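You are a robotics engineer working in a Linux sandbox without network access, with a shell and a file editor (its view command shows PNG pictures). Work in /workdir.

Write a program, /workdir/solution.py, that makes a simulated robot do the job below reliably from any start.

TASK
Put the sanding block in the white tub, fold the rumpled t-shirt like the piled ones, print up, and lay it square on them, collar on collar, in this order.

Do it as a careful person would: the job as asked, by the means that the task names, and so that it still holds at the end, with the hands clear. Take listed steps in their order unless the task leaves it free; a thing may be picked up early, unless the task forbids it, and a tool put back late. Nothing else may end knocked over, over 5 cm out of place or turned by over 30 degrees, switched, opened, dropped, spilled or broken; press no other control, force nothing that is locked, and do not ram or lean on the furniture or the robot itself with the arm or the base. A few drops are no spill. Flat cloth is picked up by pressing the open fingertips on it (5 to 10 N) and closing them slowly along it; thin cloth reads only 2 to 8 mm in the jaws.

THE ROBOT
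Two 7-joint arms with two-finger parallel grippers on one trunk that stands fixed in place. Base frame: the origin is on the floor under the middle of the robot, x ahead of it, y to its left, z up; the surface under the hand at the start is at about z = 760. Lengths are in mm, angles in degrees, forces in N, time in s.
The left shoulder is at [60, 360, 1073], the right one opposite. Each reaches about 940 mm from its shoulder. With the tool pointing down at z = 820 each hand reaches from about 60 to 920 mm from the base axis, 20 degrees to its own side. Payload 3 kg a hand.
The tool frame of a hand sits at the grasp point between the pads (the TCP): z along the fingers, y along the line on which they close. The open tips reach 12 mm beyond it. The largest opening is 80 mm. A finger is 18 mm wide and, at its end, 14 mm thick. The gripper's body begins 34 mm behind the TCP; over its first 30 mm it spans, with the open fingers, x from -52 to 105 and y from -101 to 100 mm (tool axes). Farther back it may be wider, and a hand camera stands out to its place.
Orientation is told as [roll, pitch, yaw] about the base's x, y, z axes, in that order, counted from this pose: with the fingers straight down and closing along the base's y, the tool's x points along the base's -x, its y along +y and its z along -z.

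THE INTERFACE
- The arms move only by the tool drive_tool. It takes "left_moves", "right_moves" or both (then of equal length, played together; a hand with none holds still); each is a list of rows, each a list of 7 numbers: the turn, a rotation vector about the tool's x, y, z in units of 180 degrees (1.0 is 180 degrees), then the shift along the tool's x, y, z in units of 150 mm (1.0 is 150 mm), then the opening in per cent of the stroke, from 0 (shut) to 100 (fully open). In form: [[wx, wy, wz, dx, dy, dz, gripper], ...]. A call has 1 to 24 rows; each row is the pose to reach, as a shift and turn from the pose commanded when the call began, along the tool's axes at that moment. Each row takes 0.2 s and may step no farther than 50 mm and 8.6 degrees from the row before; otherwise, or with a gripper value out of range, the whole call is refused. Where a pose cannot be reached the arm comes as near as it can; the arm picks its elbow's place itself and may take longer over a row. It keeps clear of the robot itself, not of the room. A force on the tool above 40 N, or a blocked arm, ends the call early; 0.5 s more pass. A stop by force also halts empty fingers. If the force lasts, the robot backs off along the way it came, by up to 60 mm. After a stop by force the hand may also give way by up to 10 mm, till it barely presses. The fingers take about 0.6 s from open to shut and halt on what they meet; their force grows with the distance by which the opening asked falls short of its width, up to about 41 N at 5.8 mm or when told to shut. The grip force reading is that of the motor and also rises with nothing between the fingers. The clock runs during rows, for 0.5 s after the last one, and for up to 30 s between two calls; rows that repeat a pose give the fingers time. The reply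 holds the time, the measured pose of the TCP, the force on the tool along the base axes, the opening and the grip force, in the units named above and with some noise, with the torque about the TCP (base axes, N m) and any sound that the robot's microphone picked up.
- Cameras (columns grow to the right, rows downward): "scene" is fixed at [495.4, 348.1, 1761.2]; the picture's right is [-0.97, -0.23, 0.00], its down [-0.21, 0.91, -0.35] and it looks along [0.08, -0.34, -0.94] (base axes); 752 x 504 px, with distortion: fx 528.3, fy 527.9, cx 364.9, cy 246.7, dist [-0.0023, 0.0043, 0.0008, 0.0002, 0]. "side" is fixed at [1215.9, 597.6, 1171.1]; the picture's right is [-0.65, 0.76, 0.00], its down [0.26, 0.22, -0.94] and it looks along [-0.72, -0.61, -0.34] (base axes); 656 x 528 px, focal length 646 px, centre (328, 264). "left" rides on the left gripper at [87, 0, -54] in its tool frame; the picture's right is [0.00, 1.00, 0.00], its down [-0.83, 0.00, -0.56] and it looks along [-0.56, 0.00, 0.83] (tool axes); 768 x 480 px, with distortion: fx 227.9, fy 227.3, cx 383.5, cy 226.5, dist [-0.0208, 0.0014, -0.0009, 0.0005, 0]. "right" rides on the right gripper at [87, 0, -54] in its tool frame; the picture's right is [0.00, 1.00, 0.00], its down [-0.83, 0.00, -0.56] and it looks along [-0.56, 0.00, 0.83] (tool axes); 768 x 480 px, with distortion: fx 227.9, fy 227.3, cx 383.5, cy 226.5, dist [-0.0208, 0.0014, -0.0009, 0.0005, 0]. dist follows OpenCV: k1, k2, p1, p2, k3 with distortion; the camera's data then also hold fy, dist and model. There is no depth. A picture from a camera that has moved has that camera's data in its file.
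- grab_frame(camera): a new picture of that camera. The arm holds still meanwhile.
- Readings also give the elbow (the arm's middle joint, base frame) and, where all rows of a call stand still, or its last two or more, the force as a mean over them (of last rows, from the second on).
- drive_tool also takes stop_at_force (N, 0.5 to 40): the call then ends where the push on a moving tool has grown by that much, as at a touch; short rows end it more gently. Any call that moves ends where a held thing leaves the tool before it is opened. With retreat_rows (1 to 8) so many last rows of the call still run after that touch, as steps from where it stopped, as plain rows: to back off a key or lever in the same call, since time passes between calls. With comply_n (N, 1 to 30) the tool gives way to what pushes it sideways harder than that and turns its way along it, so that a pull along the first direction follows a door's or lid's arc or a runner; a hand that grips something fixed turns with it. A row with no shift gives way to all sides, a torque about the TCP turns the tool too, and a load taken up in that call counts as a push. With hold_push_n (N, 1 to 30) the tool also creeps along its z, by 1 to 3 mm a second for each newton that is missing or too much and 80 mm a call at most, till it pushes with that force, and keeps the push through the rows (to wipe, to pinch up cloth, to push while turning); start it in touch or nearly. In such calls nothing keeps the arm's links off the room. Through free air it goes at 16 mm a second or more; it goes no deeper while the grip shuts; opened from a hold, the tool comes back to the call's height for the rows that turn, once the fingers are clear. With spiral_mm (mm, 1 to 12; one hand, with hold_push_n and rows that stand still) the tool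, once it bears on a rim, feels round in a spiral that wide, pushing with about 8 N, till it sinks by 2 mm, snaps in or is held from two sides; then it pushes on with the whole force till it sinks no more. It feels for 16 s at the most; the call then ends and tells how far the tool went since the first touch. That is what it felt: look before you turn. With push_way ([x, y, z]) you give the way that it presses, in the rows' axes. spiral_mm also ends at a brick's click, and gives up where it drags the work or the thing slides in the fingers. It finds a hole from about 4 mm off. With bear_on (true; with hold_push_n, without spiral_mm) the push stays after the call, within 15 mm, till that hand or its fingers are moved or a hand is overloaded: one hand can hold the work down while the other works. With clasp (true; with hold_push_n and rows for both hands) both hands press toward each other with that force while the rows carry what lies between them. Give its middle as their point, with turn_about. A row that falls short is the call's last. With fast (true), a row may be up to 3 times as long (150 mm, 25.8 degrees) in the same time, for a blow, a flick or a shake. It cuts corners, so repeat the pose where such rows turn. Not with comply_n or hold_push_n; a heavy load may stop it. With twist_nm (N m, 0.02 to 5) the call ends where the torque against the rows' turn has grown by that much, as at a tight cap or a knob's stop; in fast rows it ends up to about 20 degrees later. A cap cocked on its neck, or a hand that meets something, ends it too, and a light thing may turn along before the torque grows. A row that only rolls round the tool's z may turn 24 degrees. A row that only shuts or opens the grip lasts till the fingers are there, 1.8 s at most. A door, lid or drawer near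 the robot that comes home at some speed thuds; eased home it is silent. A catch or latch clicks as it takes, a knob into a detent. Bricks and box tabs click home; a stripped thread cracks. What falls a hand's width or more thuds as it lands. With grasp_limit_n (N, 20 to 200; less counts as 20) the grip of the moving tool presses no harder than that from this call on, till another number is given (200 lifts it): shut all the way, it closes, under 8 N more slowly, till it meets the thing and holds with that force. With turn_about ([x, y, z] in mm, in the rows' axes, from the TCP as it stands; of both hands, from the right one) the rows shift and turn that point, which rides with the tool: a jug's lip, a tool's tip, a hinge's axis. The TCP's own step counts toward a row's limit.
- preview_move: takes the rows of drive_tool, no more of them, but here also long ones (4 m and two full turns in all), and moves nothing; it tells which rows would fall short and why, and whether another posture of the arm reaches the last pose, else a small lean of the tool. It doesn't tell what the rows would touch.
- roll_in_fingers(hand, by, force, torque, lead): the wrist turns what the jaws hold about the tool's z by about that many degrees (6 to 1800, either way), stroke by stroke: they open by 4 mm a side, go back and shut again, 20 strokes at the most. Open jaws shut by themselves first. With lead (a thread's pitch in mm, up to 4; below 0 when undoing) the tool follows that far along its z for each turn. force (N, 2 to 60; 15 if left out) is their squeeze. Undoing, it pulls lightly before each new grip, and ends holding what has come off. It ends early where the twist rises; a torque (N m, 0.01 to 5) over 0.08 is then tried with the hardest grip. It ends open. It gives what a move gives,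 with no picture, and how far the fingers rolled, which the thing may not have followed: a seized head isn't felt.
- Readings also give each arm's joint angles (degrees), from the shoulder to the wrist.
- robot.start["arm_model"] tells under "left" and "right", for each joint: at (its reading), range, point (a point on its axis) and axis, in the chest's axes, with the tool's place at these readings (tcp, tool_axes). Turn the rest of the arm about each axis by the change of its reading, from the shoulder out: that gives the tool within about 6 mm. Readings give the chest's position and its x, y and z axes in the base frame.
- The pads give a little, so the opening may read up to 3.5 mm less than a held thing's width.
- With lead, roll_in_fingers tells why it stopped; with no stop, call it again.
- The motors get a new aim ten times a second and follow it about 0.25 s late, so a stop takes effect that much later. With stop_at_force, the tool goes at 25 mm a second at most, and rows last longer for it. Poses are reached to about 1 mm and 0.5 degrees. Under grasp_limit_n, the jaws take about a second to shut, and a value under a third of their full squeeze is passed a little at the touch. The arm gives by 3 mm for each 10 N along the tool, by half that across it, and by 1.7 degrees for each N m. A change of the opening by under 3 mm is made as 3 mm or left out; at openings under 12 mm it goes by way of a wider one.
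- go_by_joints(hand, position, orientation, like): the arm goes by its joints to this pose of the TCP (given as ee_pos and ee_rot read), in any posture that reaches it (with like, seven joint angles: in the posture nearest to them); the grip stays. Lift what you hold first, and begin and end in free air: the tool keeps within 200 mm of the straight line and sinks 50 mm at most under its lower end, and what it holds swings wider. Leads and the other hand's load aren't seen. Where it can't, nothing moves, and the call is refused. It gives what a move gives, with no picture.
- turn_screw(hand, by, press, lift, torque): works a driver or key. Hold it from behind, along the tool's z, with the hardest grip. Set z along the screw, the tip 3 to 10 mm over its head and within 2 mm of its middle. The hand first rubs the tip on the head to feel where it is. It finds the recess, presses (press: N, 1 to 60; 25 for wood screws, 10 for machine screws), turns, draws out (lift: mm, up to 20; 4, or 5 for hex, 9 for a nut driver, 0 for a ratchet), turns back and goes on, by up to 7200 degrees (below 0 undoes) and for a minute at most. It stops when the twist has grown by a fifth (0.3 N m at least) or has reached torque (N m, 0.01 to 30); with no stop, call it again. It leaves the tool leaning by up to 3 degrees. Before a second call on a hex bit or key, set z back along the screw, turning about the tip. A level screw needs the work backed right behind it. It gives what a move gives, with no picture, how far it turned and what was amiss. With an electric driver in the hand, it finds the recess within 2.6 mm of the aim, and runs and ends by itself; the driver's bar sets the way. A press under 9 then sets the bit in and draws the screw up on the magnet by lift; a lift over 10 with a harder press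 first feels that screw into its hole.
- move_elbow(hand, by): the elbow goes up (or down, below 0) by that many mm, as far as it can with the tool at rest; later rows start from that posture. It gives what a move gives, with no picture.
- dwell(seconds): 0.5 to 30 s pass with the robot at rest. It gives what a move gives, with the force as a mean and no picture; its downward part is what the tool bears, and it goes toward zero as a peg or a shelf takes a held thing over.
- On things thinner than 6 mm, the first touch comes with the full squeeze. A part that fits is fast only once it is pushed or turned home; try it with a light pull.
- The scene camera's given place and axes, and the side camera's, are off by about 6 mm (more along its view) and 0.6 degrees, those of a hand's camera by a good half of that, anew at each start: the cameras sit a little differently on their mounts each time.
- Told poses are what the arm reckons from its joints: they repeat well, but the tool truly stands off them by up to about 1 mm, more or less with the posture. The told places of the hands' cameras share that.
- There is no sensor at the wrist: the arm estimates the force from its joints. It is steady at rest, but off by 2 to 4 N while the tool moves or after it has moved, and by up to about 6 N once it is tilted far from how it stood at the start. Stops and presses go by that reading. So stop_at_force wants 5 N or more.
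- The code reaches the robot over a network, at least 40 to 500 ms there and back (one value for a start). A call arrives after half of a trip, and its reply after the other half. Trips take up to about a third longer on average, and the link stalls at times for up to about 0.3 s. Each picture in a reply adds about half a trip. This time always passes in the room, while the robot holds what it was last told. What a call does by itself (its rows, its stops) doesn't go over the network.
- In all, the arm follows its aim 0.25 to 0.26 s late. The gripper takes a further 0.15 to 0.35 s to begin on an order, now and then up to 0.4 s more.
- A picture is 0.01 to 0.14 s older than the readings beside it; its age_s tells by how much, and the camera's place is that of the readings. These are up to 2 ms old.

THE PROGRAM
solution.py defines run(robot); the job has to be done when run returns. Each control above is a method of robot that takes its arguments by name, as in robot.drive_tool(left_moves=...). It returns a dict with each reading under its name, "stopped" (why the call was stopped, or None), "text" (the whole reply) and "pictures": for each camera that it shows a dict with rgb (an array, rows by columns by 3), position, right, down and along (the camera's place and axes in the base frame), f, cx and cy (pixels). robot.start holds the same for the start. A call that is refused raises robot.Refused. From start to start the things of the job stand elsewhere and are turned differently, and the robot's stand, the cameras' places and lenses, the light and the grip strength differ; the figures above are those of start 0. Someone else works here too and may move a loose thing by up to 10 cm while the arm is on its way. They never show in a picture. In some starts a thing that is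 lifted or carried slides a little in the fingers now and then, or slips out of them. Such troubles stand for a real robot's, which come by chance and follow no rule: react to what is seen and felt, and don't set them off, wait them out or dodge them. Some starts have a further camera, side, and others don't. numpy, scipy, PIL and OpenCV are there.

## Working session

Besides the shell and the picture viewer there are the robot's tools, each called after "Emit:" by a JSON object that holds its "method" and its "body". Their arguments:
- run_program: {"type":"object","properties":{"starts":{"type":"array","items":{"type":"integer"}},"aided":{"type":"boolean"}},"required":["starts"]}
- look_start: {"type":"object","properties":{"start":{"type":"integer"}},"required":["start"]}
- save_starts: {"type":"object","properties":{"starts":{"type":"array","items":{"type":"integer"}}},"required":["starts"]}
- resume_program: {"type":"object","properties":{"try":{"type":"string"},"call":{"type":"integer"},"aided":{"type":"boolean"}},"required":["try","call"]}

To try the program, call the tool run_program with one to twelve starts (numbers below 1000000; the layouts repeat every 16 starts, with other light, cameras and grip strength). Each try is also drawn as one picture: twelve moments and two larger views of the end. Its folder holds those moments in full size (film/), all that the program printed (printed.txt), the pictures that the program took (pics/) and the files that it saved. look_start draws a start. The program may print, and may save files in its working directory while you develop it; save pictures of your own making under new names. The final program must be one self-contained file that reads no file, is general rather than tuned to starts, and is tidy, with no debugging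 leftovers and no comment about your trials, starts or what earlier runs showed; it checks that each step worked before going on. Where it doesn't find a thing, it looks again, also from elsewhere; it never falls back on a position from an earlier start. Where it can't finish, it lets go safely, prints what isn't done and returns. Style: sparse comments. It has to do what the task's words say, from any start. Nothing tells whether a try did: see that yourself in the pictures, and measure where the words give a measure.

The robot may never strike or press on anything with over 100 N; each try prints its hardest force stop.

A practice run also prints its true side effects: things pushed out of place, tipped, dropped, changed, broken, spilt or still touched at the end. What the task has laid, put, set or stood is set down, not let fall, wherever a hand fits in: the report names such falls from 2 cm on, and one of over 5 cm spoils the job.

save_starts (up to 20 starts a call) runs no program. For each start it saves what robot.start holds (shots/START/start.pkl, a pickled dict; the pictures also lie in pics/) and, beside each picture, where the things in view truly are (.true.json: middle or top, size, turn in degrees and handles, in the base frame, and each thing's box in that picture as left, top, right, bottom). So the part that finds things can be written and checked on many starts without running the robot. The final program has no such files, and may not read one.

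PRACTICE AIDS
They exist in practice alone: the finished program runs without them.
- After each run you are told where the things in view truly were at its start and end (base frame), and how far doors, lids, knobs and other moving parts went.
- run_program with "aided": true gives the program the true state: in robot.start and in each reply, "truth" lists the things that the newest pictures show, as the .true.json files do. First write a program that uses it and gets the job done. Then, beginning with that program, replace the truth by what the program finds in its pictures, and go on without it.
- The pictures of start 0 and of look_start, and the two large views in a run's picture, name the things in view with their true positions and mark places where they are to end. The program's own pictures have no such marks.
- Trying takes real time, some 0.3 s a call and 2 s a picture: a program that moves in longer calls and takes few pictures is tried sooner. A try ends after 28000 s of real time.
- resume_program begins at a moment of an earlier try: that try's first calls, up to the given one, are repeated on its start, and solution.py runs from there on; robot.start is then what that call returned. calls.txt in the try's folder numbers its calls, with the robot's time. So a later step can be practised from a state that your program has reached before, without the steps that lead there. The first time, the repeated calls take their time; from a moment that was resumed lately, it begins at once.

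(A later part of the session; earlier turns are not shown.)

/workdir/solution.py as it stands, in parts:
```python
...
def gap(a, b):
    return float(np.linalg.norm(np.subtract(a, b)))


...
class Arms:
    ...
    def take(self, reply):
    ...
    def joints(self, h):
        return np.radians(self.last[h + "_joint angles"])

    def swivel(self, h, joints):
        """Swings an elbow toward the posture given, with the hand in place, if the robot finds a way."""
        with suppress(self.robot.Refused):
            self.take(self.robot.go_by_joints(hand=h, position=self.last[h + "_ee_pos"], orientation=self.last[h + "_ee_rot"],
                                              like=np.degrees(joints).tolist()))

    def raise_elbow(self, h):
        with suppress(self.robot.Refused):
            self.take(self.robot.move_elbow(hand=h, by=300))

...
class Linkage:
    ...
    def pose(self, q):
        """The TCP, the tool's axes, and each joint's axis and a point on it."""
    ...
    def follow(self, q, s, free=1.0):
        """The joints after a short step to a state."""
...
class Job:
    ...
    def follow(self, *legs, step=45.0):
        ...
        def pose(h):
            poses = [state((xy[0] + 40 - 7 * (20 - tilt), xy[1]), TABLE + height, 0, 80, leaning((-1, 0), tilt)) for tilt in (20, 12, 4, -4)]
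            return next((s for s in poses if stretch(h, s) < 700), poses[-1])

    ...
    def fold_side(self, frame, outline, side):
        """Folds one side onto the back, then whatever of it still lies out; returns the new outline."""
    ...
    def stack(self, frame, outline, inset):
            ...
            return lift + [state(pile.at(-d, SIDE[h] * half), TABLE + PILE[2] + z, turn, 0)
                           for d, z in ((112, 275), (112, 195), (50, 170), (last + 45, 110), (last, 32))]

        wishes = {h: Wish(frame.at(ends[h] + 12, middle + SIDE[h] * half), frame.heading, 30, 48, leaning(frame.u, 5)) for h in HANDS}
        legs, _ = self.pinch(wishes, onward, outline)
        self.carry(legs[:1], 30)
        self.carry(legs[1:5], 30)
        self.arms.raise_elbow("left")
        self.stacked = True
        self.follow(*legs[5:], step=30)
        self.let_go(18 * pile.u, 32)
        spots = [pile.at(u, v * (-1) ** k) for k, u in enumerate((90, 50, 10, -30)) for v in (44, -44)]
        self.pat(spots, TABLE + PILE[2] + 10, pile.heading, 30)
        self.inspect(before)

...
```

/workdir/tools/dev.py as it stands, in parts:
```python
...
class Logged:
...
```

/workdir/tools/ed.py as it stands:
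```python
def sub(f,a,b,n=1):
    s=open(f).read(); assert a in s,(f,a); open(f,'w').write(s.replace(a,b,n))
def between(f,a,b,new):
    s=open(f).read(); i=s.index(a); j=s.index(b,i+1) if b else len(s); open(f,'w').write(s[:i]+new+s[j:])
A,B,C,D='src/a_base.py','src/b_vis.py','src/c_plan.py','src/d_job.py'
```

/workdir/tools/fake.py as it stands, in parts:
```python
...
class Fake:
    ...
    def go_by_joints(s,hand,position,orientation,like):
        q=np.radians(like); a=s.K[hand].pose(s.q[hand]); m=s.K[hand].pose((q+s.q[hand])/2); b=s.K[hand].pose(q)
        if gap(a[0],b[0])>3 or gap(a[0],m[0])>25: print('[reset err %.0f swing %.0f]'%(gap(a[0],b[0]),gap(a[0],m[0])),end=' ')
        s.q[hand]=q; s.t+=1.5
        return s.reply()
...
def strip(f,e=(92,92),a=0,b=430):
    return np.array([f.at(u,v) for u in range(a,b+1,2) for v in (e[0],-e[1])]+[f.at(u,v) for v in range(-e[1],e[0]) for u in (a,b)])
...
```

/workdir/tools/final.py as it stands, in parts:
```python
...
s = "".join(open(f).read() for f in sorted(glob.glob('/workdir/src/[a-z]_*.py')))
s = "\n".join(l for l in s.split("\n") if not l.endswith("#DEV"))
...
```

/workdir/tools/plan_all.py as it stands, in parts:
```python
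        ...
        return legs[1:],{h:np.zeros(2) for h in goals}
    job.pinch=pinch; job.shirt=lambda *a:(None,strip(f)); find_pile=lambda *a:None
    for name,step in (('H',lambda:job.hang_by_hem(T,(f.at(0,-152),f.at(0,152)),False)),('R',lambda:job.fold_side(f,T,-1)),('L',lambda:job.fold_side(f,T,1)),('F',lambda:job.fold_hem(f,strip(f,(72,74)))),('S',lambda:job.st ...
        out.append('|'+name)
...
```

```bash
cd /workdir; cat > /tmp/e.py <<'EOF'
exec(open('tools/ed.py').read())
sub(D,'''        self.stacked = True
        self.follow(*legs[5:], step=30)
''','''        self.follow(*legs[5:], step=30)
        self.stacked = True
''')
sub('tools/plan_all.py','195,420))','195,420),22)')
sub('tools/plan_all.py','job.shirt=lambda *a:(None,strip(f));','job.shirt=lambda *a:(None,strip(f)); edge0=edge_of;')
sub('tools/plan_all.py',"job.fold_side(f,T,-1)","fs(job,f,T,-1)")
sub('tools/plan_all.py',"job.fold_side(f,T,1)","fs(job,f,T,1)")
sub('tools/plan_all.py',"rng=np","""def fs(job,f,T,side):
    try: job.fold_side(f,T,side)
    except Trouble as t:
        if 'moved' not in str(t): raise
rng=np""")
EOF
python3 /tmp/e.py; cat > tools/run_dev.py <<'EOF'

_run = run


def run(robot):
    _run(Logged(robot))
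EOF
cat > tools/mk.sh <<'EOF'
#!/bin/bash
cd /workdir; cat src/[a-z]_*.py tools/dev.py - > solution.py; python3 -m py_compile solution.py
EOF
tools/mk.sh < tools/run_dev.py; (time python3 tools/plan_all.py 0,1,2,3,5,6,9 1) > /tmp/p1.txt 2>&1 & python3 tools/plan_all.py 11,12,13,14,15,3,8 1 5 > /tmp/p2.txt 2>&1; wait; cat /tmp/p1.txt /tmp/p2.txt | cut -c1-220
```

```text
0 [2, -4, -4] |H -3^0/-3^0 m38 |R -3^2/-3^0 m60 |L -3^0/-3^0 m37 |F -63^18/87^4 m13 |S -93^5/87^5 m24
1 [-8, 6, 3] |H -41^0/4^0 m32 |R 4^0/4^0 m35 |L 4^0/4^0 m35 |F -86^13/94^4 m18 |S -86^5/94^5 m24
2 [2, 4, 0] |H -44^0/1^0 m35 |R 1^2/1^0 m21 |L 1^0/1^0 m35 |F -89^13/91^4 m18 |S -89^5/91^5 m24
3 [7, 6, -4] |H -3^0/-3^0 m38 |R -3^0/-3^0 m68 |L -3^0/-33^0 m57 |F -63^11/87^13 m13 |S -93^5/87^5 m24
5 [6, -8, 2] |H 3^0/3^0 m38 |R -87^20/3^0 m17 |L 3^0/3^0 m94 |F X -72^12/108^12 m11 |S -87^5/93^5 m19
[reset err 0 swing 95] 6 [-5, 7, 0] |H 46^0/1^0 m47 |R -119^12/1^0 m27 |L 1^0/46^12 m94 |F -89^13/91^4 m18 |S -89^5/91^5 m22
9 [-3, -1, -4] |H -3^0/-3^0 m38 |R -33^14/-3^0 m65 |L -3^0/42^0 m57 |F -63^18/87^4 m13 |S -93^5/87^5 m24

real	0m52.144s
user	0m50.980s
sys	0m0.148s
11 [5, 6, 0] |H 1^0/1^0 m38 |R -209^24/1^0 m50 |L 1^0/1^0 m73 |F -59^16/91^4 m13 |S -89^5/91^5 m24
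12 [-3, -8, -1] |H 0^6/0^0 m35 |R 0^2/0^0 m35 |L 0^2/0^0 m20 |F -60^24/90^4 m13 |S -90^5/90^5 m24
13 [-1, -8, -4] |H -3^8/-3^0 m35 |R -3^0/-3^0 m33 |L -3^4/-3^12 m25 |F X -48^21/87^4 m6 |S -93^5/87^5 m24
14 [8, 3, -2] |H -1^8/-1^0 m35 |R -1^0/-1^0 m26 |L X 44^0 |F X -46^23/89^4 m6 |S -91^5/89^5 m24
15 [-1, 9, 3] |H 49^0/4^0 m35 |R 4^0/4^0 m23 |L 4^0/4^0 m35 |F -71^12/94^4 m12 |S -86^5/94^5 m24
3 [6, -2, 0] |H 1^0/1^0 m38 |R 1^10/1^0 m74 |L 1^0/1^0 m74 |F -59^11/91^13 m13 |S -89^5/91^5 m24
8 [3, -8, 0] |H 1^0/1^0 m35 |R 1^2/1^0 m21 |L 1^0/1^0 m35 |F -74^12/91^4 m12 |S -89^5/91^5 m24
```

```bash
cd /workdir; sed -i "s/print('\[reset err %.0f swing %.0f\]'%(gap(a\[0\],b\[0\]),gap(a\[0\],m\[0\])),end=' ')/print('[reset %s err %.0f swing %s at %s q %s > %s]'%(hand,gap(a[0],b[0]),(m[0]-a[0]).round(),a[0].round(),np.degrees(s.q[hand]).round(),np.degrees(q).round()))/" tools/fake.py; python3 tools/plan_all.py 6,5 4 1 | cut -c1-250 > /tmp/p1.txt & python3 tools/plan_all.py 0,1,2,3,5,6 1 | grep reset | cut -c1-250; wait; cat /tmp/p1.txt
```

```text
[reset right err 0 swing [-74. -43. -43.] at [ 263. -211.  792.] q [-66.  44.  73. 163. -56.  47.  19.] > [ 33.   4.   0. 167.  25.  32. -37.]]
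6 [0, 8, -3] |H 58^0/-2^0 m40 |R -152^8/-2^0 m46 |L -2^12/88^12 m69 |F -92^13/88^4 m18 |S -92^5/88^5 m22
6 [7, -3, -1] |H 0^0/0^0 m38 |R -120^16/0^0 m33 |L 0^0/90^0 m94 |F X -75^12/105^12 m11 |S -90^5/90^5 m22
6 [5, -2, 0] |H -44^0/1^0 m47 |R -104^16/1^0 m23 |L 1^0/61^0 m94 |F X -74^12/106^12 m11 |S -89^5/91^5 m22
[reset right err 0 swing [198. 106.  17.] at [ 261. -243.  910.] q [  34.   16.  -16.  140. -164.  -55.  139.] > [ 22. -22.   0. 166.  12.  64. -32.]]
6 [-8, 5, 0] |H -44^0/1^0 m47 |R -119^14/1^0 m26 |L 1^0/46^12 m70 |F -89^13/91^4 m18 |S -89^5/91^5 m22
5 [-3, 5, -2] |H 44^0/-1^0 m47 |R -136^10/-1^0 m40 |L -1^0/44^0 m94 |F -91^13/89^4 m18 |S -91^5/89^5 m22
5 [-1, -7, -1] |H 0^0/0^0 m38 |R -120^16/0^0 m27 |L 0^0/0^0 m94 |F -90^13/90^4 m18 |S -90^5/90^5 m22
5 [-5, -4, 2] |H 3^0/3^0 m38 |R -102^20/3^0 m16 |L 3^0/3^0 m94 |F -87^13/93^4 m18 |S -87^5/93^5 m19
5 [-4, 0, 4] |H -40^0/5^0 m47 |R -85^22/5^0 m13 |L 5^0/5^0 m94 |F -85^13/95^4 m18 |S -85^5/95^5 m16
```

```bash
cd /workdir; cat > /tmp/e.py <<'EOF'
exec(open('tools/ed.py').read())
between(A,'    def swivel(','    def raise_elbow','''    def swivel(self, h, joints):
        """Swings an elbow toward the posture given, in steps short enough to keep the hand in place."""
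        first, position, orientation = self.joints(h), self.last[h + "_ee_pos"], self.last[h + "_ee_rot"]
        swing = gap(self.linkage[h].pose((first + joints) / 2)[0], position)
        with suppress(self.robot.Refused):
            for like in np.linspace(first, joints, 2 + int(np.sqrt(swing / 16)))[1:]:
                self.take(self.robot.go_by_joints(hand=h, position=position, orientation=orientation, like=np.degrees(like).tolist()))

''')
sub('tools/fake.py','''        q=np.radians(like); a=''','''        q=np.radians(like); g,G=s.K[hand].pose(s.q[hand])[:2]
        for _ in range(6):
            tcp,tool,axis,point=s.K[hand].pose(q); J=np.vstack([np.cross(axis,tcp-point).T/1000,axis.T]); e=np.r_[(g-tcp)/1000,cv2.Rodrigues(G@tool.T)[0][:,0]]
            q=q+J.T@np.linalg.solve(J@J.T+1e-5*np.eye(6),e)
        a=''')
EOF
python3 /tmp/e.py; tools/mk.sh < tools/run_dev.py;  python3 tools/plan_all.py 6 4 1 | cut -c1-250 > /tmp/p1.txt & python3 tools/plan_all.py 0,1,2,3,5,6 1 | grep reset | cut -c1-250; wait; cat /tmp/p1.txt; python3 tools/final.py; cp solution.py keep/final_060.py
```

```text
6 [0, 8, -3] |H 58^0/-2^0 m40 |R -152^8/-2^0 m46 |L -2^12/88^12 m69 |F -92^13/88^4 m18 |S -92^5/88^5 m22
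6 [7, -3, -1] |H 0^0/0^0 m38 |R -120^16/0^0 m33 |L 0^0/90^0 m94 |F X -75^12/105^12 m11 |S -90^5/90^5 m22
6 [5, -2, 0] |H -44^0/1^0 m47 |R -104^16/1^0 m23 |L 1^0/61^0 m94 |F X -74^12/106^12 m11 |S -89^5/91^5 m22
[reset right err 0 swing [387. -41. 158.] at [ 260. -243.  911.] q [  83.   36.  -72.  143. -140.  -67.  108.] > [  25.   15.   -6.  140.  193.  -55. -218.]]
[reset right err 0 swing [223. -35.   4.] at [ 260. -243.  911.] q [  25.   15.   -6.  140.  193.  -55. -218.] > [ 31. -22. -10. 167.   8.  64. -29.]]
6 [-8, 5, 0] |H -44^0/1^0 m47 |R -119^14/1^0 m26 |L 1^0/46^12 m70 |F -89^13/91^4 m18 |S -89^5/91^5 m22
undefined: set()
1429 lines; longest 141 ; DEV left: []
```

Emit:
{"method": "run_program", "body": {"starts": [212,213,214,215,216,217,222,225,226,227,228,229]}}

```text
start 212: the program ran to its end; ended at 302 s after 150 calls; force stops 0; side effects: none; picture: runs/060_start212/film.png
truly, at the start (base frame, mm): sanding block middle [609.0, -259.0, 774.0], turned -31.0 degrees; shirt tub top [795.0, 255.0, 764.0], turned -90.0 degrees; yellow t-shirt middle [488.0, 35.0, 792.0], its own corners (two of the hem, then the upper outer ends) [[412.0, 14.0, 761.0], [481.0, 37.0, 761.0], [557.0, -51.0, 761.0], [418.0, 99.0, 761.0]], the middle of its top edge [574.0, 30.0, 765.0], 21% lying open; folded yellow t-shirt middle [514.0, 327.0, 800.0], turned -85.0 degrees; folded yellow t-shirt middle [516.0, 321.0, 779.0], turned -88.0 degrees; shirt pile board middle [514.0, 322.0, 764.0], turned -86.0 degrees; white tub middle [795.0, 255.0, 800.0], turned -90.0 degrees
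truly, at the end (base frame, mm): sanding block middle [822.0, 258.0, 778.0], turned 2.0 degrees; shirt tub top [795.0, 255.0, 764.0], turned -90.0 degrees; yellow t-shirt middle [511.0, 329.0, 822.0], its own corners (two of the hem, then the upper outer ends) [[603.0, 403.0, 812.0], [563.0, 285.0, 819.0], [532.0, 301.0, 822.0], [554.0, 414.0, 826.0]], the middle of its top edge [636.0, 328.0, 798.0], 30% lying open; folded yellow t-shirt middle [514.0, 327.0, 800.0], turned -85.0 degrees; folded yellow t-shirt middle [516.0, 321.0, 779.0], turned -88.0 degrees; shirt pile board middle [514.0, 322.0, 764.0], turned -86.0 degrees; white tub middle [795.0, 255.0, 800.0], turned -90.0 degrees
truly, parts that move: drying box door turns from 0 (shut) to 110 (open) degrees: 0 at the start, 0 to 0 on the way, 0 at the end; drying box knob turns from -35 (shut) to 35 (open) degrees: -35 at the start, -35 to -35 on the way, -35 at the end; press screw turns from 0 (shut) to 1620 (open) degrees: 0 at the start, 0 to 0 on the way, 0 at the end; press ram slides from 0 (shut) to 36 (open) mm: 0 at the start, 0 to 0 on the way, 0 at the end; press plate slides from 0 (shut) to 14 (open) mm: -0 at the start, -0 to -0 on the way, -0 at the end; drying box fan turns from 0 (shut) to 360 (open) degrees: 0 at the start, 0 to 0 on the way, 0 at the end
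Done: the block is in the tub and the t-shirt lies folded on the pile.

start 213: the program ran to its end; ended at 350 s after 153 calls; force stops 0; side effects: none; picture: runs/060_start213/film.png
truly, at the start (base frame, mm): sanding block middle [478.0, -350.0, 774.0], turned -111.0 degrees; shirt tub top [650.0, 198.0, 764.0], turned -88.0 degrees; yellow t-shirt middle [345.0, -44.0, 792.0], its own corners (two of the hem, then the upper outer ends) [[274.0, -79.0, 761.0], [337.0, -43.0, 761.0], [429.0, -116.0, 761.0], [265.0, 5.0, 761.0]], the middle of its top edge [431.0, -32.0, 765.0], 20% lying open; drying box door middle [751.0, -276.0, 887.0], turned to 0.0 degrees (shut 0.0, open 110.0); press screw middle [970.0, 120.0, 963.0], turned to 0.0 degrees (shut 0.0, open 1620.0); white tub middle [650.0, 198.0, 800.0], turned -88.0 degrees; drying box knob middle [744.0, -454.0, 840.0], turned to -35.0 degrees (shut -35.0, open 35.0); press ram middle [970.0, 100.0, 861.0], slid to 0.0 (shut 0.0, open 36.0); drying box plug middle [670.0, -648.0, 920.0], turned -180.0 degrees; press plate middle [970.0, 100.0, 829.0], slid to -0.0 (shut 0.0, open 14.0); bead jar lid middle [820.0, 410.0, 847.0], turned -90.0 degrees; paint cup middle [670.0, 400.0, 790.0], turned -90.0 degrees; bead jar middle [820.0, 410.0, 805.0], turned -90.0 degrees; drying box cord middle [722.0, -590.0, 791.0]; kitchen scale tare button middle [909.0, 325.0, 779.0], slid to -0.0 (shut 0.0, open 2.0); folded yellow t-shirt middle [369.0, 226.0, 800.0], turned -87.0 degrees
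truly, at the end (base frame, mm): sanding block middle [671.0, 198.0, 778.0], turned -179.0 degrees; shirt tub top [650.0, 198.0, 764.0], turned -88.0 degrees; yellow t-shirt middle [351.0, 230.0, 822.0], its own corners (two of the hem, then the upper outer ends) [[400.0, 285.0, 816.0], [407.0, 178.0, 815.0], [382.0, 169.0, 822.0], [371.0, 283.0, 823.0]], the middle of its top edge [490.0, 224.0, 804.0], 32% lying open; folded yellow t-shirt middle [369.0, 226.0, 800.0], turned -87.0 degrees; folded yellow t-shirt middle [370.0, 219.0, 779.0], turned -90.0 degrees; shirt pile board middle [368.0, 221.0, 764.0], turned -88.0 degrees; white tub middle [650.0, 198.0, 800.0], turned -88.0 degrees
truly, parts that move: drying box door turns from 0 (shut) to 110 (open) degrees: 0 at the start, 0 to 0 on the way, 0 at the end; press screw turns from 0 (shut) to 1620 (open) degrees: 0 at the start, 0 to 0 on the way, 0 at the end; drying box knob turns from -35 (shut) to 35 (open) degrees: -35 at the start, -35 to -35 on the way, -35 at the end; press ram slides from 0 (shut) to 36 (open) mm: 0 at the start, 0 to 0 on the way, 0 at the end; press plate slides from 0 (shut) to 14 (open) mm: -0 at the start, -0 to -0 on the way, -0 at the end; kitchen scale tare button slides from 0 (shut) to 2 (open) mm: -0 at the start, -0 to -0 on the way, -0 at the end; drying box fan turns from 0 (shut) to 360 (open) degrees: 0 at the start, 0 to 0 on the way, 0 at the end
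Done: the block is in the tub and the t-shirt lies folded on the pile.

start 214: the program ran to its end; ended at 318 s after 155 calls; force stops 0; side effects: none; picture: runs/060_start214/film.png
truly, at the start (base frame, mm): sanding block middle [525.0, -352.0, 774.0], turned 147.0 degrees; shirt tub top [660.0, 198.0, 764.0], turned -87.0 degrees; yellow t-shirt middle [342.0, -136.0, 792.0], its own corners (two of the hem, then the upper outer ends) [[263.0, -139.0, 761.0], [335.0, -132.0, 761.0], [390.0, -235.0, 761.0], [289.0, -58.0, 761.0]], the middle of its top edge [425.0, -160.0, 765.0], 21% lying open; drying box door middle [751.0, -276.0, 887.0], turned to 0.0 degrees (shut 0.0, open 110.0); drying box knob middle [744.0, -454.0, 840.0], turned to -35.0 degrees (shut -35.0, open 35.0); drying box plug middle [670.0, -648.0, 920.0], turned 180.0 degrees; white tub middle [660.0, 198.0, 800.0], turned -87.0 degrees; folded yellow t-shirt middle [369.0, 170.0, 800.0], turned -87.0 degrees; drying box cord middle [721.0, -590.0, 791.0]; folded yellow t-shirt middle [370.0, 163.0, 779.0], turned -90.0 degrees; shirt pile board middle [368.0, 165.0, 764.0], turned -88.0 degrees; paint cup middle [670.0, 400.0, 790.0], turned -90.0 degrees; bead jar lid middle [820.0, 410.0, 847.0], turned -90.0 degrees; press screw middle [970.0, 119.0, 963.0], turned to 0.0 degrees (shut 0.0, open 1620.0)
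truly, at the end (base frame, mm): sanding block middle [690.0, 204.0, 778.0], turned -178.0 degrees; shirt tub top [660.0, 198.0, 764.0], turned -87.0 degrees; yellow t-shirt middle [364.0, 182.0, 822.0], its own corners (two of the hem, then the upper outer ends) [[451.0, 256.0, 815.0], [452.0, 125.0, 818.0], [417.0, 122.0, 832.0], [391.0, 223.0, 816.0]], the middle of its top edge [482.0, 191.0, 812.0], 29% lying open; folded yellow t-shirt middle [369.0, 170.0, 800.0], turned -87.0 degrees; folded yellow t-shirt middle [370.0, 163.0, 779.0], turned -90.0 degrees; shirt pile board middle [368.0, 165.0, 764.0], turned -88.0 degrees; white tub middle [660.0, 198.0, 800.0], turned -87.0 degrees
truly, parts that move: drying box door turns from 0 (shut) to 110 (open) degrees: 0 at the start, 0 to 0 on the way, 0 at the end; drying box knob turns from -35 (shut) to 35 (open) degrees: -35 at the start, -35 to -35 on the way, -35 at the end; press screw turns from 0 (shut) to 1620 (open) degrees: 0 at the start, 0 to 0 on the way, 0 at the end; press ram slides from 0 (shut) to 36 (open) mm: 0 at the start, 0 to 0 on the way, 0 at the end; press plate slides from 0 (shut) to 14 (open) mm: -0 at the start, -0 to -0 on the way, -0 at the end; drying box fan turns from 0 (shut) to 360 (open) degrees: 0 at the start, 0 to 0 on the way, 0 at the end
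Done: the block is in the tub and the t-shirt lies folded on the pile.

start 215: the program ran to its end; ended at 316 s after 153 calls; force stops 0; side effects: none; picture: runs/060_start215/film.png
truly, at the start (base frame, mm): sanding block middle [592.0, -284.0, 774.0], turned 146.0 degrees; shirt tub top [745.0, 305.0, 764.0], turned -90.0 degrees; yellow t-shirt middle [475.0, 36.0, 792.0], its own corners (two of the hem, then the upper outer ends) [[397.0, 23.0, 761.0], [468.0, 39.0, 761.0], [535.0, -56.0, 761.0], [412.0, 107.0, 761.0]], the middle of its top edge [561.0, 24.0, 765.0], 20% lying open; folded yellow t-shirt middle [469.0, 358.0, 800.0], turned -89.0 degrees; folded yellow t-shirt middle [468.0, 350.0, 779.0], turned -91.0 degrees; white tub middle [745.0, 305.0, 800.0], turned -90.0 degrees; shirt pile board middle [468.0, 353.0, 764.0], turned -90.0 degrees; drying box door middle [851.0, -176.0, 887.0], turned to 0.0 degrees (shut 0.0, open 110.0); paint cup middle [770.0, 500.0, 790.0], turned -90.0 degrees
truly, at the end (base frame, mm): sanding block middle [751.0, 315.0, 778.0], turned 2.0 degrees; shirt tub top [745.0, 305.0, 764.0], turned -90.0 degrees; yellow t-shirt middle [453.0, 362.0, 822.0], its own corners (two of the hem, then the upper outer ends) [[546.0, 437.0, 816.0], [540.0, 333.0, 816.0], [470.0, 306.0, 822.0], [489.0, 439.0, 823.0]], the middle of its top edge [573.0, 356.0, 812.0], 29% lying open; folded yellow t-shirt middle [469.0, 358.0, 800.0], turned -89.0 degrees; folded yellow t-shirt middle [468.0, 350.0, 779.0], turned -91.0 degrees; shirt pile board middle [468.0, 353.0, 764.0], turned -90.0 degrees; white tub middle [745.0, 305.0, 800.0], turned -90.0 degrees
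truly, parts that move: drying box door turns from 0 (shut) to 110 (open) degrees: 0 at the start, 0 to 0 on the way, 0 at the end; drying box knob turns from -35 (shut) to 35 (open) degrees: -35 at the start, -35 to -35 on the way, -35 at the end; press screw turns from 0 (shut) to 1620 (open) degrees: 0 at the start, 0 to 0 on the way, 0 at the end; kitchen scale tare button slides from 0 (shut) to 2 (open) mm: -0 at the start, -0 to -0 on the way, -0 at the end; press plate slides from 0 (shut) to 14 (open) mm: -0 at the start, -0 to -0 on the way, -0 at the end
block: the block is out of reach
Done: the block is in the tub and the t-shirt lies folded on the pile.

start 216: the program ran to its end; ended at 311 s after 146 calls; force stops 0; side effects: none; picture: runs/060_start216/film.png
truly, at the start (base frame, mm): sanding block middle [476.0, -308.0, 774.0], turned -125.0 degrees; shirt tub top [654.0, 300.0, 764.0], turned -90.0 degrees; yellow t-shirt middle [415.0, 12.0, 792.0], its own corners (two of the hem, then the upper outer ends) [[345.0, -25.0, 761.0], [407.0, 12.0, 761.0], [501.0, -58.0, 761.0], [333.0, 59.0, 761.0]], the middle of its top edge [500.0, 26.0, 765.0], 20% lying open; drying box door middle [751.0, -176.0, 887.0], turned to 0.0 degrees (shut 0.0, open 110.0); drying box knob middle [744.0, -354.0, 840.0], turned to -35.0 degrees (shut -35.0, open 35.0); drying box plug middle [670.0, -548.0, 920.0], turned -180.0 degrees; white tub middle [654.0, 300.0, 800.0], turned -90.0 degrees; drying box cord middle [722.0, -490.0, 791.0]; paint cup middle [670.0, 500.0, 790.0], turned -90.0 degrees; bead jar lid middle [820.0, 510.0, 847.0], turned -90.0 degrees; folded yellow t-shirt middle [361.0, 336.0, 800.0], turned -89.0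 degrees; press screw middle [970.0, 220.0, 963.0], turned to 0.0 degrees (shut 0.0, open 1620.0); folded yellow t-shirt middle [360.0, 328.0, 779.0], turned -92.0 degrees; shirt pile board middle [360.0, 332.0, 764.0], turned -90.0 degrees; bead jar middle [820.0, 510.0, 805.0], turned -90.0 degrees
truly, at the end (base frame, mm): sanding block middle [686.0, 304.0, 778.0], turned -1.0 degrees; shirt tub top [654.0, 300.0, 764.0], turned -90.0 degrees; yellow t-shirt middle [345.0, 333.0, 822.0], its own corners (two of the hem, then the upper outer ends) [[405.0, 350.0, 816.0], [387.0, 280.0, 818.0], [406.0, 282.0, 813.0], [374.0, 328.0, 820.0]], the middle of its top edge [482.0, 338.0, 808.0], 31% lying open; folded yellow t-shirt middle [362.0, 336.0, 800.0], turned -89.0 degrees; folded yellow t-shirt middle [361.0, 328.0, 779.0], turned -92.0 degrees; shirt pile board middle [360.0, 331.0, 764.0], turned -90.0 degrees; drying box plug middle [670.0, -548.0, 920.0], turned -180.0 degrees; white tub middle [654.0, 300.0, 800.0], turned -90.0 degrees
truly, parts that move: drying box door turns from 0 (shut) to 110 (open) degrees: 0 at the start, 0 to 0 on the way, 0 at the end; drying box knob turns from -35 (shut) to 35 (open) degrees: -35 at the start, -35 to -35 on the way, -35 at the end; press screw turns from 0 (shut) to 1620 (open) degrees: 0 at the start, 0 to 0 on the way, 0 at the end; kitchen scale tare button slides from 0 (shut) to 2 (open) mm: -0 at the start, -0 to -0 on the way, -0 at the end; press plate slides from 0 (shut) to 14 (open) mm: -0 at the start, -0 to -0 on the way, -0 at the end
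Done: the block is in the tub and the t-shirt lies folded on the pile.

start 217: the program ran to its end; ended at 306 s after 156 calls; force stops 2, the hardest at 46 N; side effects: none; picture: runs/060_start217/film.png
truly, at the start (base frame, mm): sanding block middle [620.0, -261.0, 774.0], turned -91.0 degrees; shirt tub top [758.0, 199.0, 764.0], turned -89.0 degrees; yellow t-shirt middle [433.0, -14.0, 792.0], its own corners (two of the hem, then the upper outer ends) [[354.0, -15.0, 761.0], [427.0, -10.0, 761.0], [479.0, -114.0, 761.0], [382.0, 65.0, 761.0]], the middle of its top edge [516.0, -39.0, 765.0], 20% lying open; folded yellow t-shirt middle [473.0, 224.0, 800.0], turned -88.0 degrees; folded yellow t-shirt middle [473.0, 216.0, 779.0], turned -90.0 degrees; shirt pile board middle [472.0, 219.0, 764.0], turned -89.0 degrees; white tub middle [758.0, 199.0, 800.0], turned -89.0 degrees; drying box door middle [851.0, -276.0, 887.0], turned to 0.0 degrees (shut 0.0, open 110.0); drying box plug middle [770.0, -648.0, 920.0], turned -180.0 degrees; drying box knob middle [844.0, -454.0, 840.0], turned to -35.0 degrees (shut -35.0, open 35.0); paint cup middle [770.0, 400.0, 790.0], turned -90.0 degrees
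truly, at the end (base frame, mm): sanding block middle [787.0, 202.0, 778.0], turned 2.0 degrees; shirt tub top [758.0, 199.0, 764.0], turned -89.0 degrees; yellow t-shirt middle [446.0, 282.0, 814.0], its own corners (two of the hem, then the upper outer ends) [[536.0, 324.0, 795.0], [490.0, 222.0, 814.0], [448.0, 188.0, 817.0], [472.0, 313.0, 819.0]], the middle of its top edge [574.0, 238.0, 812.0], 29% lying open; folded yellow t-shirt middle [479.0, 227.0, 800.0], turned -104.0 degrees; folded yellow t-shirt middle [467.0, 218.0, 779.0], turned -98.0 degrees; shirt pile board middle [472.0, 219.0, 764.0], turned -89.0 degrees; paint cup middle [770.0, 400.0, 790.0], turned -90.0 degrees; white tub middle [758.0, 199.0, 800.0], turned -89.0 degrees
truly, parts that move: drying box door turns from 0 (shut) to 110 (open) degrees: 0 at the start, 0 to 0 on the way, 0 at the end; drying box knob turns from -35 (shut) to 35 (open) degrees: -35 at the start, -35 to -35 on the way, -35 at the end; press screw turns from 0 (shut) to 1620 (open) degrees: 0 at the start, 0 to 0 on the way, 0 at the end; kitchen scale tare button slides from 0 (shut) to 2 (open) mm: -0 at the start, -0 to -0 on the way, -0 at the end; press ram slides from 0 (shut) to 36 (open) mm: 0 at the start, 0 to 0 on the way, 0 at the end; press plate slides from 0 (shut) to 14 (open) mm: -0 at the start, -0 to -0 on the way, -0 at the end; drying box fan turns from 0 (shut) to 360 (open) degrees: 0 at the start, 0 to 0 on the way, 0 at the end
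stacking: the print does not show on top of the pile
shirt: the hands cannot get there
shirt: the hands cannot get there
shirt: the hands cannot get there
Not done: fold the t-shirt and lay it on the pile (the shirt could not be folded and stacked neatly).

start 222: the program ran to its end; ended at 300 s after 148 calls; force stops 0; side effects: none; picture: runs/060_start222/film.png
truly, at the start (base frame, mm): sanding block middle [706.0, -256.0, 774.0], turned 170.0 degrees; shirt tub top [845.0, 298.0, 764.0], turned -88.0 degrees; yellow t-shirt middle [565.0, -24.0, 792.0], its own corners (two of the hem, then the upper outer ends) [[491.0, -53.0, 761.0], [557.0, -23.0, 761.0], [643.0, -102.0, 761.0], [489.0, 32.0, 761.0]], the middle of its top edge [651.0, -19.0, 765.0], 21% lying open; folded yellow t-shirt middle [568.0, 312.0, 800.0], turned -90.0 degrees; folded yellow t-shirt middle [567.0, 303.0, 779.0], turned -92.0 degrees; shirt pile board middle [566.0, 307.0, 764.0], turned -91.0 degrees; white tub middle [845.0, 298.0, 800.0], turned -88.0 degrees; drying box plug middle [870.0, -548.0, 920.0], turned -180.0 degrees; drying box knob middle [944.0, -354.0, 840.0], turned to -35.0 degrees (shut -35.0, open 35.0); drying box door middle [951.0, -176.0, 887.0], turned to 0.0 degrees (shut 0.0, open 110.0); drying box cord middle [922.0, -490.0, 791.0]; paint cup middle [870.0, 500.0, 790.0], turned -90.0 degrees
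truly, at the end (base frame, mm): sanding block middle [873.0, 302.0, 778.0], turned -176.0 degrees; shirt tub top [845.0, 298.0, 764.0], turned -88.0 degrees; yellow t-shirt middle [567.0, 315.0, 822.0], its own corners (two of the hem, then the upper outer ends) [[649.0, 401.0, 820.0], [621.0, 250.0, 812.0], [611.0, 231.0, 823.0], [596.0, 417.0, 824.0]], the middle of its top edge [691.0, 319.0, 795.0], 32% lying open; folded yellow t-shirt middle [568.0, 312.0, 800.0], turned -90.0 degrees; folded yellow t-shirt middle [567.0, 303.0, 779.0], turned -92.0 degrees; shirt pile board middle [566.0, 307.0, 764.0], turned -91.0 degrees; white tub middle [845.0, 298.0, 800.0], turned -88.0 degrees
truly, parts that move: drying box knob turns from -35 (shut) to 35 (open) degrees: -35 at the start, -35 to -35 on the way, -35 at the end; drying box door turns from 0 (shut) to 110 (open) degrees: 0 at the start, 0 to 0 on the way, 0 at the end; press plate slides from 0 (shut) to 14 (open) mm: -0 at the start, -0 to -0 on the way, -0 at the end; press screw turns from 0 (shut) to 1620 (open) degrees: 0 at the start, 0 to 0 on the way, 0 at the end
Done: the block is in the tub and the t-shirt lies folded on the pile.

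start 225: the program ran to its end; ended at 309 s after 165 calls; force stops 0; side effects: none; picture: runs/060_start225/film.png
truly, at the start (base frame, mm): sanding block middle [600.0, -246.0, 774.0], turned 151.0 degrees; shirt tub top [741.0, 289.0, 764.0], turned -89.0 degrees; yellow t-shirt middle [514.0, -12.0, 792.0], its own corners (two of the hem, then the upper outer ends) [[436.0, -5.0, 761.0], [508.0, -8.0, 761.0], [548.0, -118.0, 761.0], [472.0, 72.0, 761.0]], the middle of its top edge [594.0, -47.0, 765.0], 21% lying open; folded yellow t-shirt middle [466.0, 380.0, 800.0], turned -90.0 degrees; folded yellow t-shirt middle [465.0, 371.0, 779.0], turned -92.0 degrees; white tub middle [741.0, 289.0, 800.0], turned -89.0 degrees; shirt pile board middle [465.0, 375.0, 764.0], turned -91.0 degrees; drying box door middle [851.0, -176.0, 887.0], turned to 0.0 degrees (shut 0.0, open 110.0); paint cup middle [770.0, 500.0, 790.0], turned -90.0 degrees; drying box knob middle [844.0, -354.0, 840.0], turned to -35.0 degrees (shut -35.0, open 35.0)
truly, at the end (base frame, mm): sanding block middle [764.0, 286.0, 778.0], turned -178.0 degrees; shirt tub top [741.0, 289.0, 764.0], turned -89.0 degrees; yellow t-shirt middle [458.0, 376.0, 821.0], its own corners (two of the hem, then the upper outer ends) [[542.0, 426.0, 815.0], [503.0, 316.0, 815.0], [479.0, 335.0, 823.0], [518.0, 418.0, 819.0]], the middle of its top edge [588.0, 377.0, 799.0], 32% lying open; folded yellow t-shirt middle [466.0, 380.0, 800.0], turned -90.0 degrees; folded yellow t-shirt middle [465.0, 371.0, 779.0], turned -92.0 degrees; shirt pile board middle [465.0, 375.0, 764.0], turned -91.0 degrees; white tub middle [741.0, 289.0, 800.0], turned -89.0 degrees
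truly, parts that move: drying box door turns from 0 (shut) to 110 (open) degrees: 0 at the start, 0 to 0 on the way, 0 at the end; drying box knob turns from -35 (shut) to 35 (open) degrees: -35 at the start, -35 to -35 on the way, -35 at the end; press screw turns from 0 (shut) to 1620 (open) degrees: 0 at the start, 0 to 0 on the way, 0 at the end; press ram slides from 0 (shut) to 36 (open) mm: 0 at the start, 0 to 0 on the way, 0 at the end; press plate slides from 0 (shut) to 14 (open) mm: -0 at the start, -0 to -0 on the way, -0 at the end
Done: the block is in the tub and the t-shirt lies folded on the pile.

start 226: the program ran to its end; ended at 309 s after 147 calls; force stops 0; side effects: none; picture: runs/060_start226/film.png
truly, at the start (base frame, mm): sanding block middle [482.0, -246.0, 774.0], turned -100.0 degrees; shirt tub top [663.0, 292.0, 764.0], turned -92.0 degrees; yellow t-shirt middle [377.0, 70.0, 792.0], its own corners (two of the hem, then the upper outer ends) [[298.0, 68.0, 761.0], [371.0, 74.0, 761.0], [423.0, -30.0, 761.0], [325.0, 149.0, 761.0]], the middle of its top edge [460.0, 45.0, 765.0], 21% lying open; drying box door middle [751.0, -176.0, 887.0], turned to 0.0 degrees (shut 0.0, open 110.0); drying box knob middle [744.0, -354.0, 840.0], turned to -35.0 degrees (shut -35.0, open 35.0); drying box plug middle [670.0, -548.0, 920.0], turned -180.0 degrees; white tub middle [663.0, 292.0, 800.0], turned -92.0 degrees; folded yellow t-shirt middle [369.0, 391.0, 800.0], turned -89.0 degrees; drying box cord middle [722.0, -490.0, 791.0]; folded yellow t-shirt middle [368.0, 382.0, 779.0], turned -92.0 degrees; shirt pile board middle [368.0, 386.0, 764.0], turned -91.0 degrees; paint cup middle [670.0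, 500.0, 790.0], turned -90.0 degrees; drying box fan middle [1011.0, -165.0, 895.0], turned to 0.0 degrees (shut 0.0, open 360.0)
truly, at the end (base frame, mm): sanding block middle [692.0, 297.0, 778.0], turned 1.0 degrees; shirt tub top [663.0, 292.0, 764.0], turned -92.0 degrees; yellow t-shirt middle [352.0, 391.0, 822.0], its own corners (two of the hem, then the upper outer ends) [[440.0, 459.0, 815.0], [444.0, 336.0, 815.0], [363.0, 316.0, 828.0], [367.0, 404.0, 818.0]], the middle of its top edge [470.0, 387.0, 812.0], 29% lying open; folded yellow t-shirt middle [369.0, 390.0, 800.0], turned -89.0 degrees; folded yellow t-shirt middle [368.0, 382.0, 779.0], turned -92.0 degrees; shirt pile board middle [368.0, 386.0, 764.0], turned -91.0 degrees; drying box plug middle [670.0, -548.0, 920.0], turned -180.0 degrees; white tub middle [663.0, 292.0, 800.0], turned -92.0 degrees
truly, parts that move: drying box door turns from 0 (shut) to 110 (open) degrees: 0 at the start, 0 to 0 on the way, 0 at the end; drying box knob turns from -35 (shut) to 35 (open) degrees: -35 at the start, -35 to -35 on the way, -35 at the end; drying box fan turns from 0 (shut) to 360 (open) degrees: 0 at the start, 0 to 0 on the way, 0 at the end; press screw turns from 0 (shut) to 1620 (open) degrees: 0 at the start, 0 to 0 on the way, 0 at the end; kitchen scale tare button slides from 0 (shut) to 2 (open) mm: -0 at the start, -0 to -0 on the way, -0 at the end; press ram slides from 0 (shut) to 36 (open) mm: 0 at the start, 0 to 0 on the way, 0 at the end; press plate slides from 0 (shut) to 14 (open) mm: -0 at the start, -0 to -0 on the way, -0 at the end
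Done: the block is in the tub and the t-shirt lies folded on the pile.

start 227: the program ran to its end; ended at 333 s after 156 calls; force stops 0; side effects: none; picture: runs/060_start227/film.png
truly, at the start (base frame, mm): sanding block middle [608.0, -287.0, 774.0], turned -28.0 degrees; shirt tub top [745.0, 255.0, 764.0], turned -90.0 degrees; yellow t-shirt middle [471.0, 6.0, 792.0], its own corners (two of the hem, then the upper outer ends) [[398.0, -26.0, 761.0], [463.0, 7.0, 761.0], [551.0, -70.0, 761.0], [392.0, 59.0, 761.0]], the middle of its top edge [557.0, 14.0, 765.0], 20% lying open; white tub middle [745.0, 255.0, 800.0], turned -90.0 degrees; drying box door middle [851.0, -226.0, 887.0], turned to 0.0 degrees (shut 0.0, open 110.0); folded yellow t-shirt middle [467.0, 303.0, 800.0], turned -87.0 degrees; drying box knob middle [844.0, -404.0, 840.0], turned to -35.0 degrees (shut -35.0, open 35.0); folded yellow t-shirt middle [467.0, 296.0, 779.0], turned -90.0 degrees; shirt pile board middle [466.0, 298.0, 764.0], turned -88.0 degrees; drying box plug middle [770.0, -598.0, 920.0], turned 180.0 degrees; paint cup middle [770.0, 450.0, 790.0], turned -90.0 degrees; bead jar lid middle [920.0, 460.0, 847.0], turned -90.0 degrees; drying box cord middle [821.0, -540.0, 791.0]; press screw middle [1070.0, 169.0, 963.0], turned to 0.0 degrees (shut 0.0, open 1620.0); bead jar middle [920.0, 460.0, 805.0], turned -90.0 degrees; press ram middle [1070.0, 150.0, 861.0], slid to 0.0 (shut 0.0, open 36.0)
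truly, at the end (base frame, mm): sanding block middle [768.0, 253.0, 778.0], turned 0.0 degrees; shirt tub top [745.0, 255.0, 764.0], turned -90.0 degrees; yellow t-shirt middle [462.0, 303.0, 822.0], its own corners (two of the hem, then the upper outer ends) [[547.0, 393.0, 820.0], [520.0, 243.0, 816.0], [484.0, 222.0, 827.0], [515.0, 368.0, 823.0]], the middle of its top edge [589.0, 291.0, 800.0], 33% lying open; folded yellow t-shirt middle [467.0, 303.0, 800.0], turned -87.0 degrees; folded yellow t-shirt middle [467.0, 296.0, 779.0], turned -90.0 degrees; shirt pile board middle [466.0, 298.0, 764.0], turned -88.0 degrees; white tub middle [745.0, 255.0, 800.0], turned -90.0 degrees
truly, parts that move: drying box door turns from 0 (shut) to 110 (open) degrees: 0 at the start, 0 to 0 on the way, 0 at the end; drying box knob turns from -35 (shut) to 35 (open) degrees: -35 at the start, -35 to -35 on the way, -35 at the end; press screw turns from 0 (shut) to 1620 (open) degrees: 0 at the start, 0 to 0 on the way, 0 at the end; press ram slides from 0 (shut) to 36 (open) mm: 0 at the start, 0 to 0 on the way, 0 at the end; kitchen scale tare button slides from 0 (shut) to 2 (open) mm: -0 at the start, -0 to -0 on the way, -0 at the end; press plate slides from 0 (shut) to 14 (open) mm: -0 at the start, -0 to -0 on the way, -0 at the end; drying box fan turns from 0 (shut) to 360 (open) degrees: 0 at the start, 0 to 0 on the way, 0 at the end
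block: a move was stopped: stopped in row 8 (right hand): the held thing left the tool; the commanded pose is now the measured one
Done: the block is in the tub and the t-shirt lies folded on the pile.

start 228: the program ran to its end; ended at 192 s after 84 calls; force stops 0; side effects: none; picture: runs/060_start228/film.png
truly, at the start (base frame, mm): sanding block middle [609.0, -259.0, 774.0], turned -31.0 degrees; shirt tub top [795.0, 255.0, 764.0], turned -90.0 degrees; yellow t-shirt middle [488.0, 35.0, 792.0], its own corners (two of the hem, then the upper outer ends) [[412.0, 14.0, 761.0], [481.0, 37.0, 761.0], [557.0, -52.0, 761.0], [418.0, 98.0, 761.0]], the middle of its top edge [574.0, 30.0, 765.0], 21% lying open; folded yellow t-shirt middle [515.0, 327.0, 800.0], turned -85.0 degrees; drying box door middle [901.0, -226.0, 887.0], turned to 0.0 degrees (shut 0.0, open 110.0); folded yellow t-shirt middle [517.0, 321.0, 779.0], turned -88.0 degrees; shirt pile board middle [514.0, 322.0, 764.0], turned -86.0 degrees; white tub middle [795.0, 255.0, 800.0], turned -90.0 degrees; drying box knob middle [894.0, -404.0, 840.0], turned to -35.0 degrees (shut -35.0, open 35.0); paint cup middle [820.0, 450.0, 790.0], turned -90.0 degrees; drying box plug middle [820.0, -598.0, 920.0], turned 180.0 degrees
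truly, at the end (base frame, mm): sanding block middle [609.0, -259.0, 774.0], turned -31.0 degrees; shirt tub top [795.0, 255.0, 764.0], turned -90.0 degrees; yellow t-shirt middle [488.0, 35.0, 792.0], its own corners (two of the hem, then the upper outer ends) [[412.0, 14.0, 761.0], [481.0, 37.0, 761.0], [557.0, -52.0, 761.0], [418.0, 98.0, 761.0]], the middle of its top edge [574.0, 30.0, 765.0], 21% lying open; folded yellow t-shirt middle [515.0, 327.0, 800.0], turned -85.0 degrees; folded yellow t-shirt middle [517.0, 321.0, 779.0], turned -88.0 degrees; drying box door middle [901.0, -226.0, 887.0], turned to 0.0 degrees (shut 0.0, open 110.0); shirt pile board middle [514.0, 322.0, 764.0], turned -86.0 degrees; drying box knob middle [894.0, -404.0, 840.0], turned to -35.0 degrees (shut -35.0, open 35.0)
truly, parts that move: drying box door turns from 0 (shut) to 110 (open) degrees: 0 at the start, 0 to 0 on the way, 0 at the end; drying box knob turns from -35 (shut) to 35 (open) degrees: -35 at the start, -35 to -35 on the way, -35 at the end
block: the block does not stay in reach
block: the block does not stay in reach
block: the block does not stay in reach
block: the block does not stay in reach
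block: the block does not stay in reach
block: the block does not stay in reach
block: the block does not stay in reach
block: the block does not stay in reach
Not done: put the sanding block in the tub; fold the t-shirt and lay it on the pile (the sanding block is not in the tub).

start 229: the program ran to its end; ended at 294 s after 152 calls; force stops 0; side effects: none; picture: runs/060_start229/film.png
truly, at the start (base frame, mm): sanding block middle [478.0, -350.0, 774.0], turned -111.0 degrees; shirt tub top [650.0, 198.0, 764.0], turned -88.0 degrees; yellow t-shirt middle [345.0, -44.0, 792.0], its own corners (two of the hem, then the upper outer ends) [[274.0, -79.0, 761.0], [337.0, -43.0, 761.0], [429.0, -116.0, 761.0], [265.0, 5.0, 761.0]], the middle of its top edge [431.0, -32.0, 765.0], 20% lying open; folded yellow t-shirt middle [369.0, 226.0, 800.0], turned -87.0 degrees; drying box door middle [751.0, -276.0, 887.0], turned to 0.0 degrees (shut 0.0, open 110.0); folded yellow t-shirt middle [370.0, 219.0, 779.0], turned -90.0 degrees; drying box plug middle [670.0, -648.0, 920.0], turned -180.0 degrees; shirt pile board middle [368.0, 221.0, 764.0], turned -88.0 degrees; drying box knob middle [744.0, -454.0, 840.0], turned to -35.0 degrees (shut -35.0, open 35.0); white tub middle [650.0, 198.0, 800.0], turned -88.0 degrees; drying box cord middle [722.0, -590.0, 791.0]
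truly, at the end (base frame, mm): sanding block middle [673.0, 199.0, 778.0], turned -178.0 degrees; shirt tub top [650.0, 198.0, 764.0], turned -88.0 degrees; yellow t-shirt middle [361.0, 225.0, 821.0], its own corners (two of the hem, then the upper outer ends) [[434.0, 317.0, 816.0], [443.0, 189.0, 817.0], [412.0, 130.0, 814.0], [407.0, 313.0, 820.0]], the middle of its top edge [488.0, 225.0, 806.0], 32% lying open; folded yellow t-shirt middle [369.0, 226.0, 800.0], turned -87.0 degrees; folded yellow t-shirt middle [370.0, 219.0, 779.0], turned -90.0 degrees; shirt pile board middle [368.0, 221.0, 764.0], turned -88.0 degrees; white tub middle [650.0, 198.0, 800.0], turned -88.0 degrees
truly, parts that move: drying box door turns from 0 (shut) to 110 (open) degrees: 0 at the start, 0 to 0 on the way, 0 at the end; drying box knob turns from -35 (shut) to 35 (open) degrees: -35 at the start, -35 to -35 on the way, -35 at the end; press plate slides from 0 (shut) to 14 (open) mm: -0 at the start, -0 to -0 on the way, -0 at the end; press screw turns from 0 (shut) to 1620 (open) degrees: 0 at the start, 0 to 0 on the way, 0 at the end
Done: the block is in the tub and the t-shirt lies folded on the pile.
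```

```bash
cd /workdir; python3 tools/stats.py 60; python3 tools/fin.py 60; tail -22 runs/060_start217/calls.txt | tr '\n' ';'; ls runs/060_start217/pics | tail -14 | tr '\n' ' '
```

```text
212 found pile [-1,-4,0] | shift -1 turn -2.3 width 189 ends 121 -111 out L 0 R 6 bulge [1,3] print ['[-36,0,0]', '[-34,-2,-3]']
213 found pile [-7,2,-1] | shift 4 turn -1.2 width 192 ends 118 -128 out L 8 R 3 bulge [2,3] print ['[-30,0,0]', '[-28,0,-3]']
214 found pile [-1,2,-3] | shift 7 turn -0.4 width 199 ends 117 -105 out L 16 R 3 bulge [3,2] print ['[-20,20,3]', '[-20,14,3]']
215 found pile [-11,8,-1] | shift 7 turn -0.1 width 189 ends 104 -125 out L 13 R -3 bulge [4,3] print ['[-12,0,0]', '[-12,-4,0]']
216 found pile [-7,-1,-1] | shift -2 turn 1.3 width 191 ends 118 -129 out L 3 R 11 bulge [1,9] print ['[-24,8,3]', '[-26,2,3]']
217 found pile [2,-1,-2] | shift 3 turn -5.1 width 152 ends 114 -115 out L -12 R -4 bulge [1,3] print ['[4,0,0]', None]
222 found pile [-5,0,-1] | shift 1 turn 1.1 width 200 ends 118 -110 out L 14 R 8 bulge [7,3] print ['[-38,4,3]', '[-36,-2,0]']
225 found pile [-7,-7,0] | shift -10 turn -1.6 width 195 ends 129 -122 out L -6 R 16 bulge [1,3] print ['[-34,2,0]', '[-34,6,0]']
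226 found pile [-13,3,-1] | shift 6 turn -1.9 width 194 ends 104 -128 out L 11 R 1 bulge [3,3] print ['[-12,2,0]', '[-12,2,0]']
227 found pile [-8,-3,-1] | shift -3 turn -7.1 width 208 ends 117 -121 out L 11 R 23 bulge [2,4] print ['[-32,-2,-3]', '[-32,-4,-6]']
228 -
229 found pile [-7,0,0] | shift 0 turn -1.0 width 201 ends 117 -120 out L 12 R 11 bulge [5,4] print ['[-24,-2,0]', '[-24,-2,-3]']
[-5.9, -0.1, -1.0, 1.1, -1.7, 191.8, 116.1, -119.4, 6.2, 6.6] [4.1, 3.7, 0.8, 4.8, 2.4, 13.6, 6.7, 7.7, 8.7, 7.8]
135 264.1 s drive_tool;136 265.7 s drive_tool;137 266.9 s drive_tool;138 268.0 s go_by_joints;139 271.1 s go_by_joints;140 272.5 s go_by_joints;141 275.2 s go_by_joints;142 278.4 s drive_tool;143 279.7 s drive_tool;144 284.3 s drive_tool;145 288.9 s drive_tool;146 290.4 s drive_tool;147 291.2 s drive_tool;148 292.1 s drive_tool;149 293.9 s drive_tool;150 294.8 s drive_tool;151 294.9 s grab_frame;152 296.8 s dwell;153 299.4 s dwell;154 302.0 s dwell;155 304.6 s dwell;156 306.3 s dwell;136_left.json 136_left.png 137_right.json 137_right.png 148_right.json 148_right.png 152_left.json 152_left.png 155_left.json 155_left.png 156_right.json 156_right.png 184_left.json 184_left.png 
```

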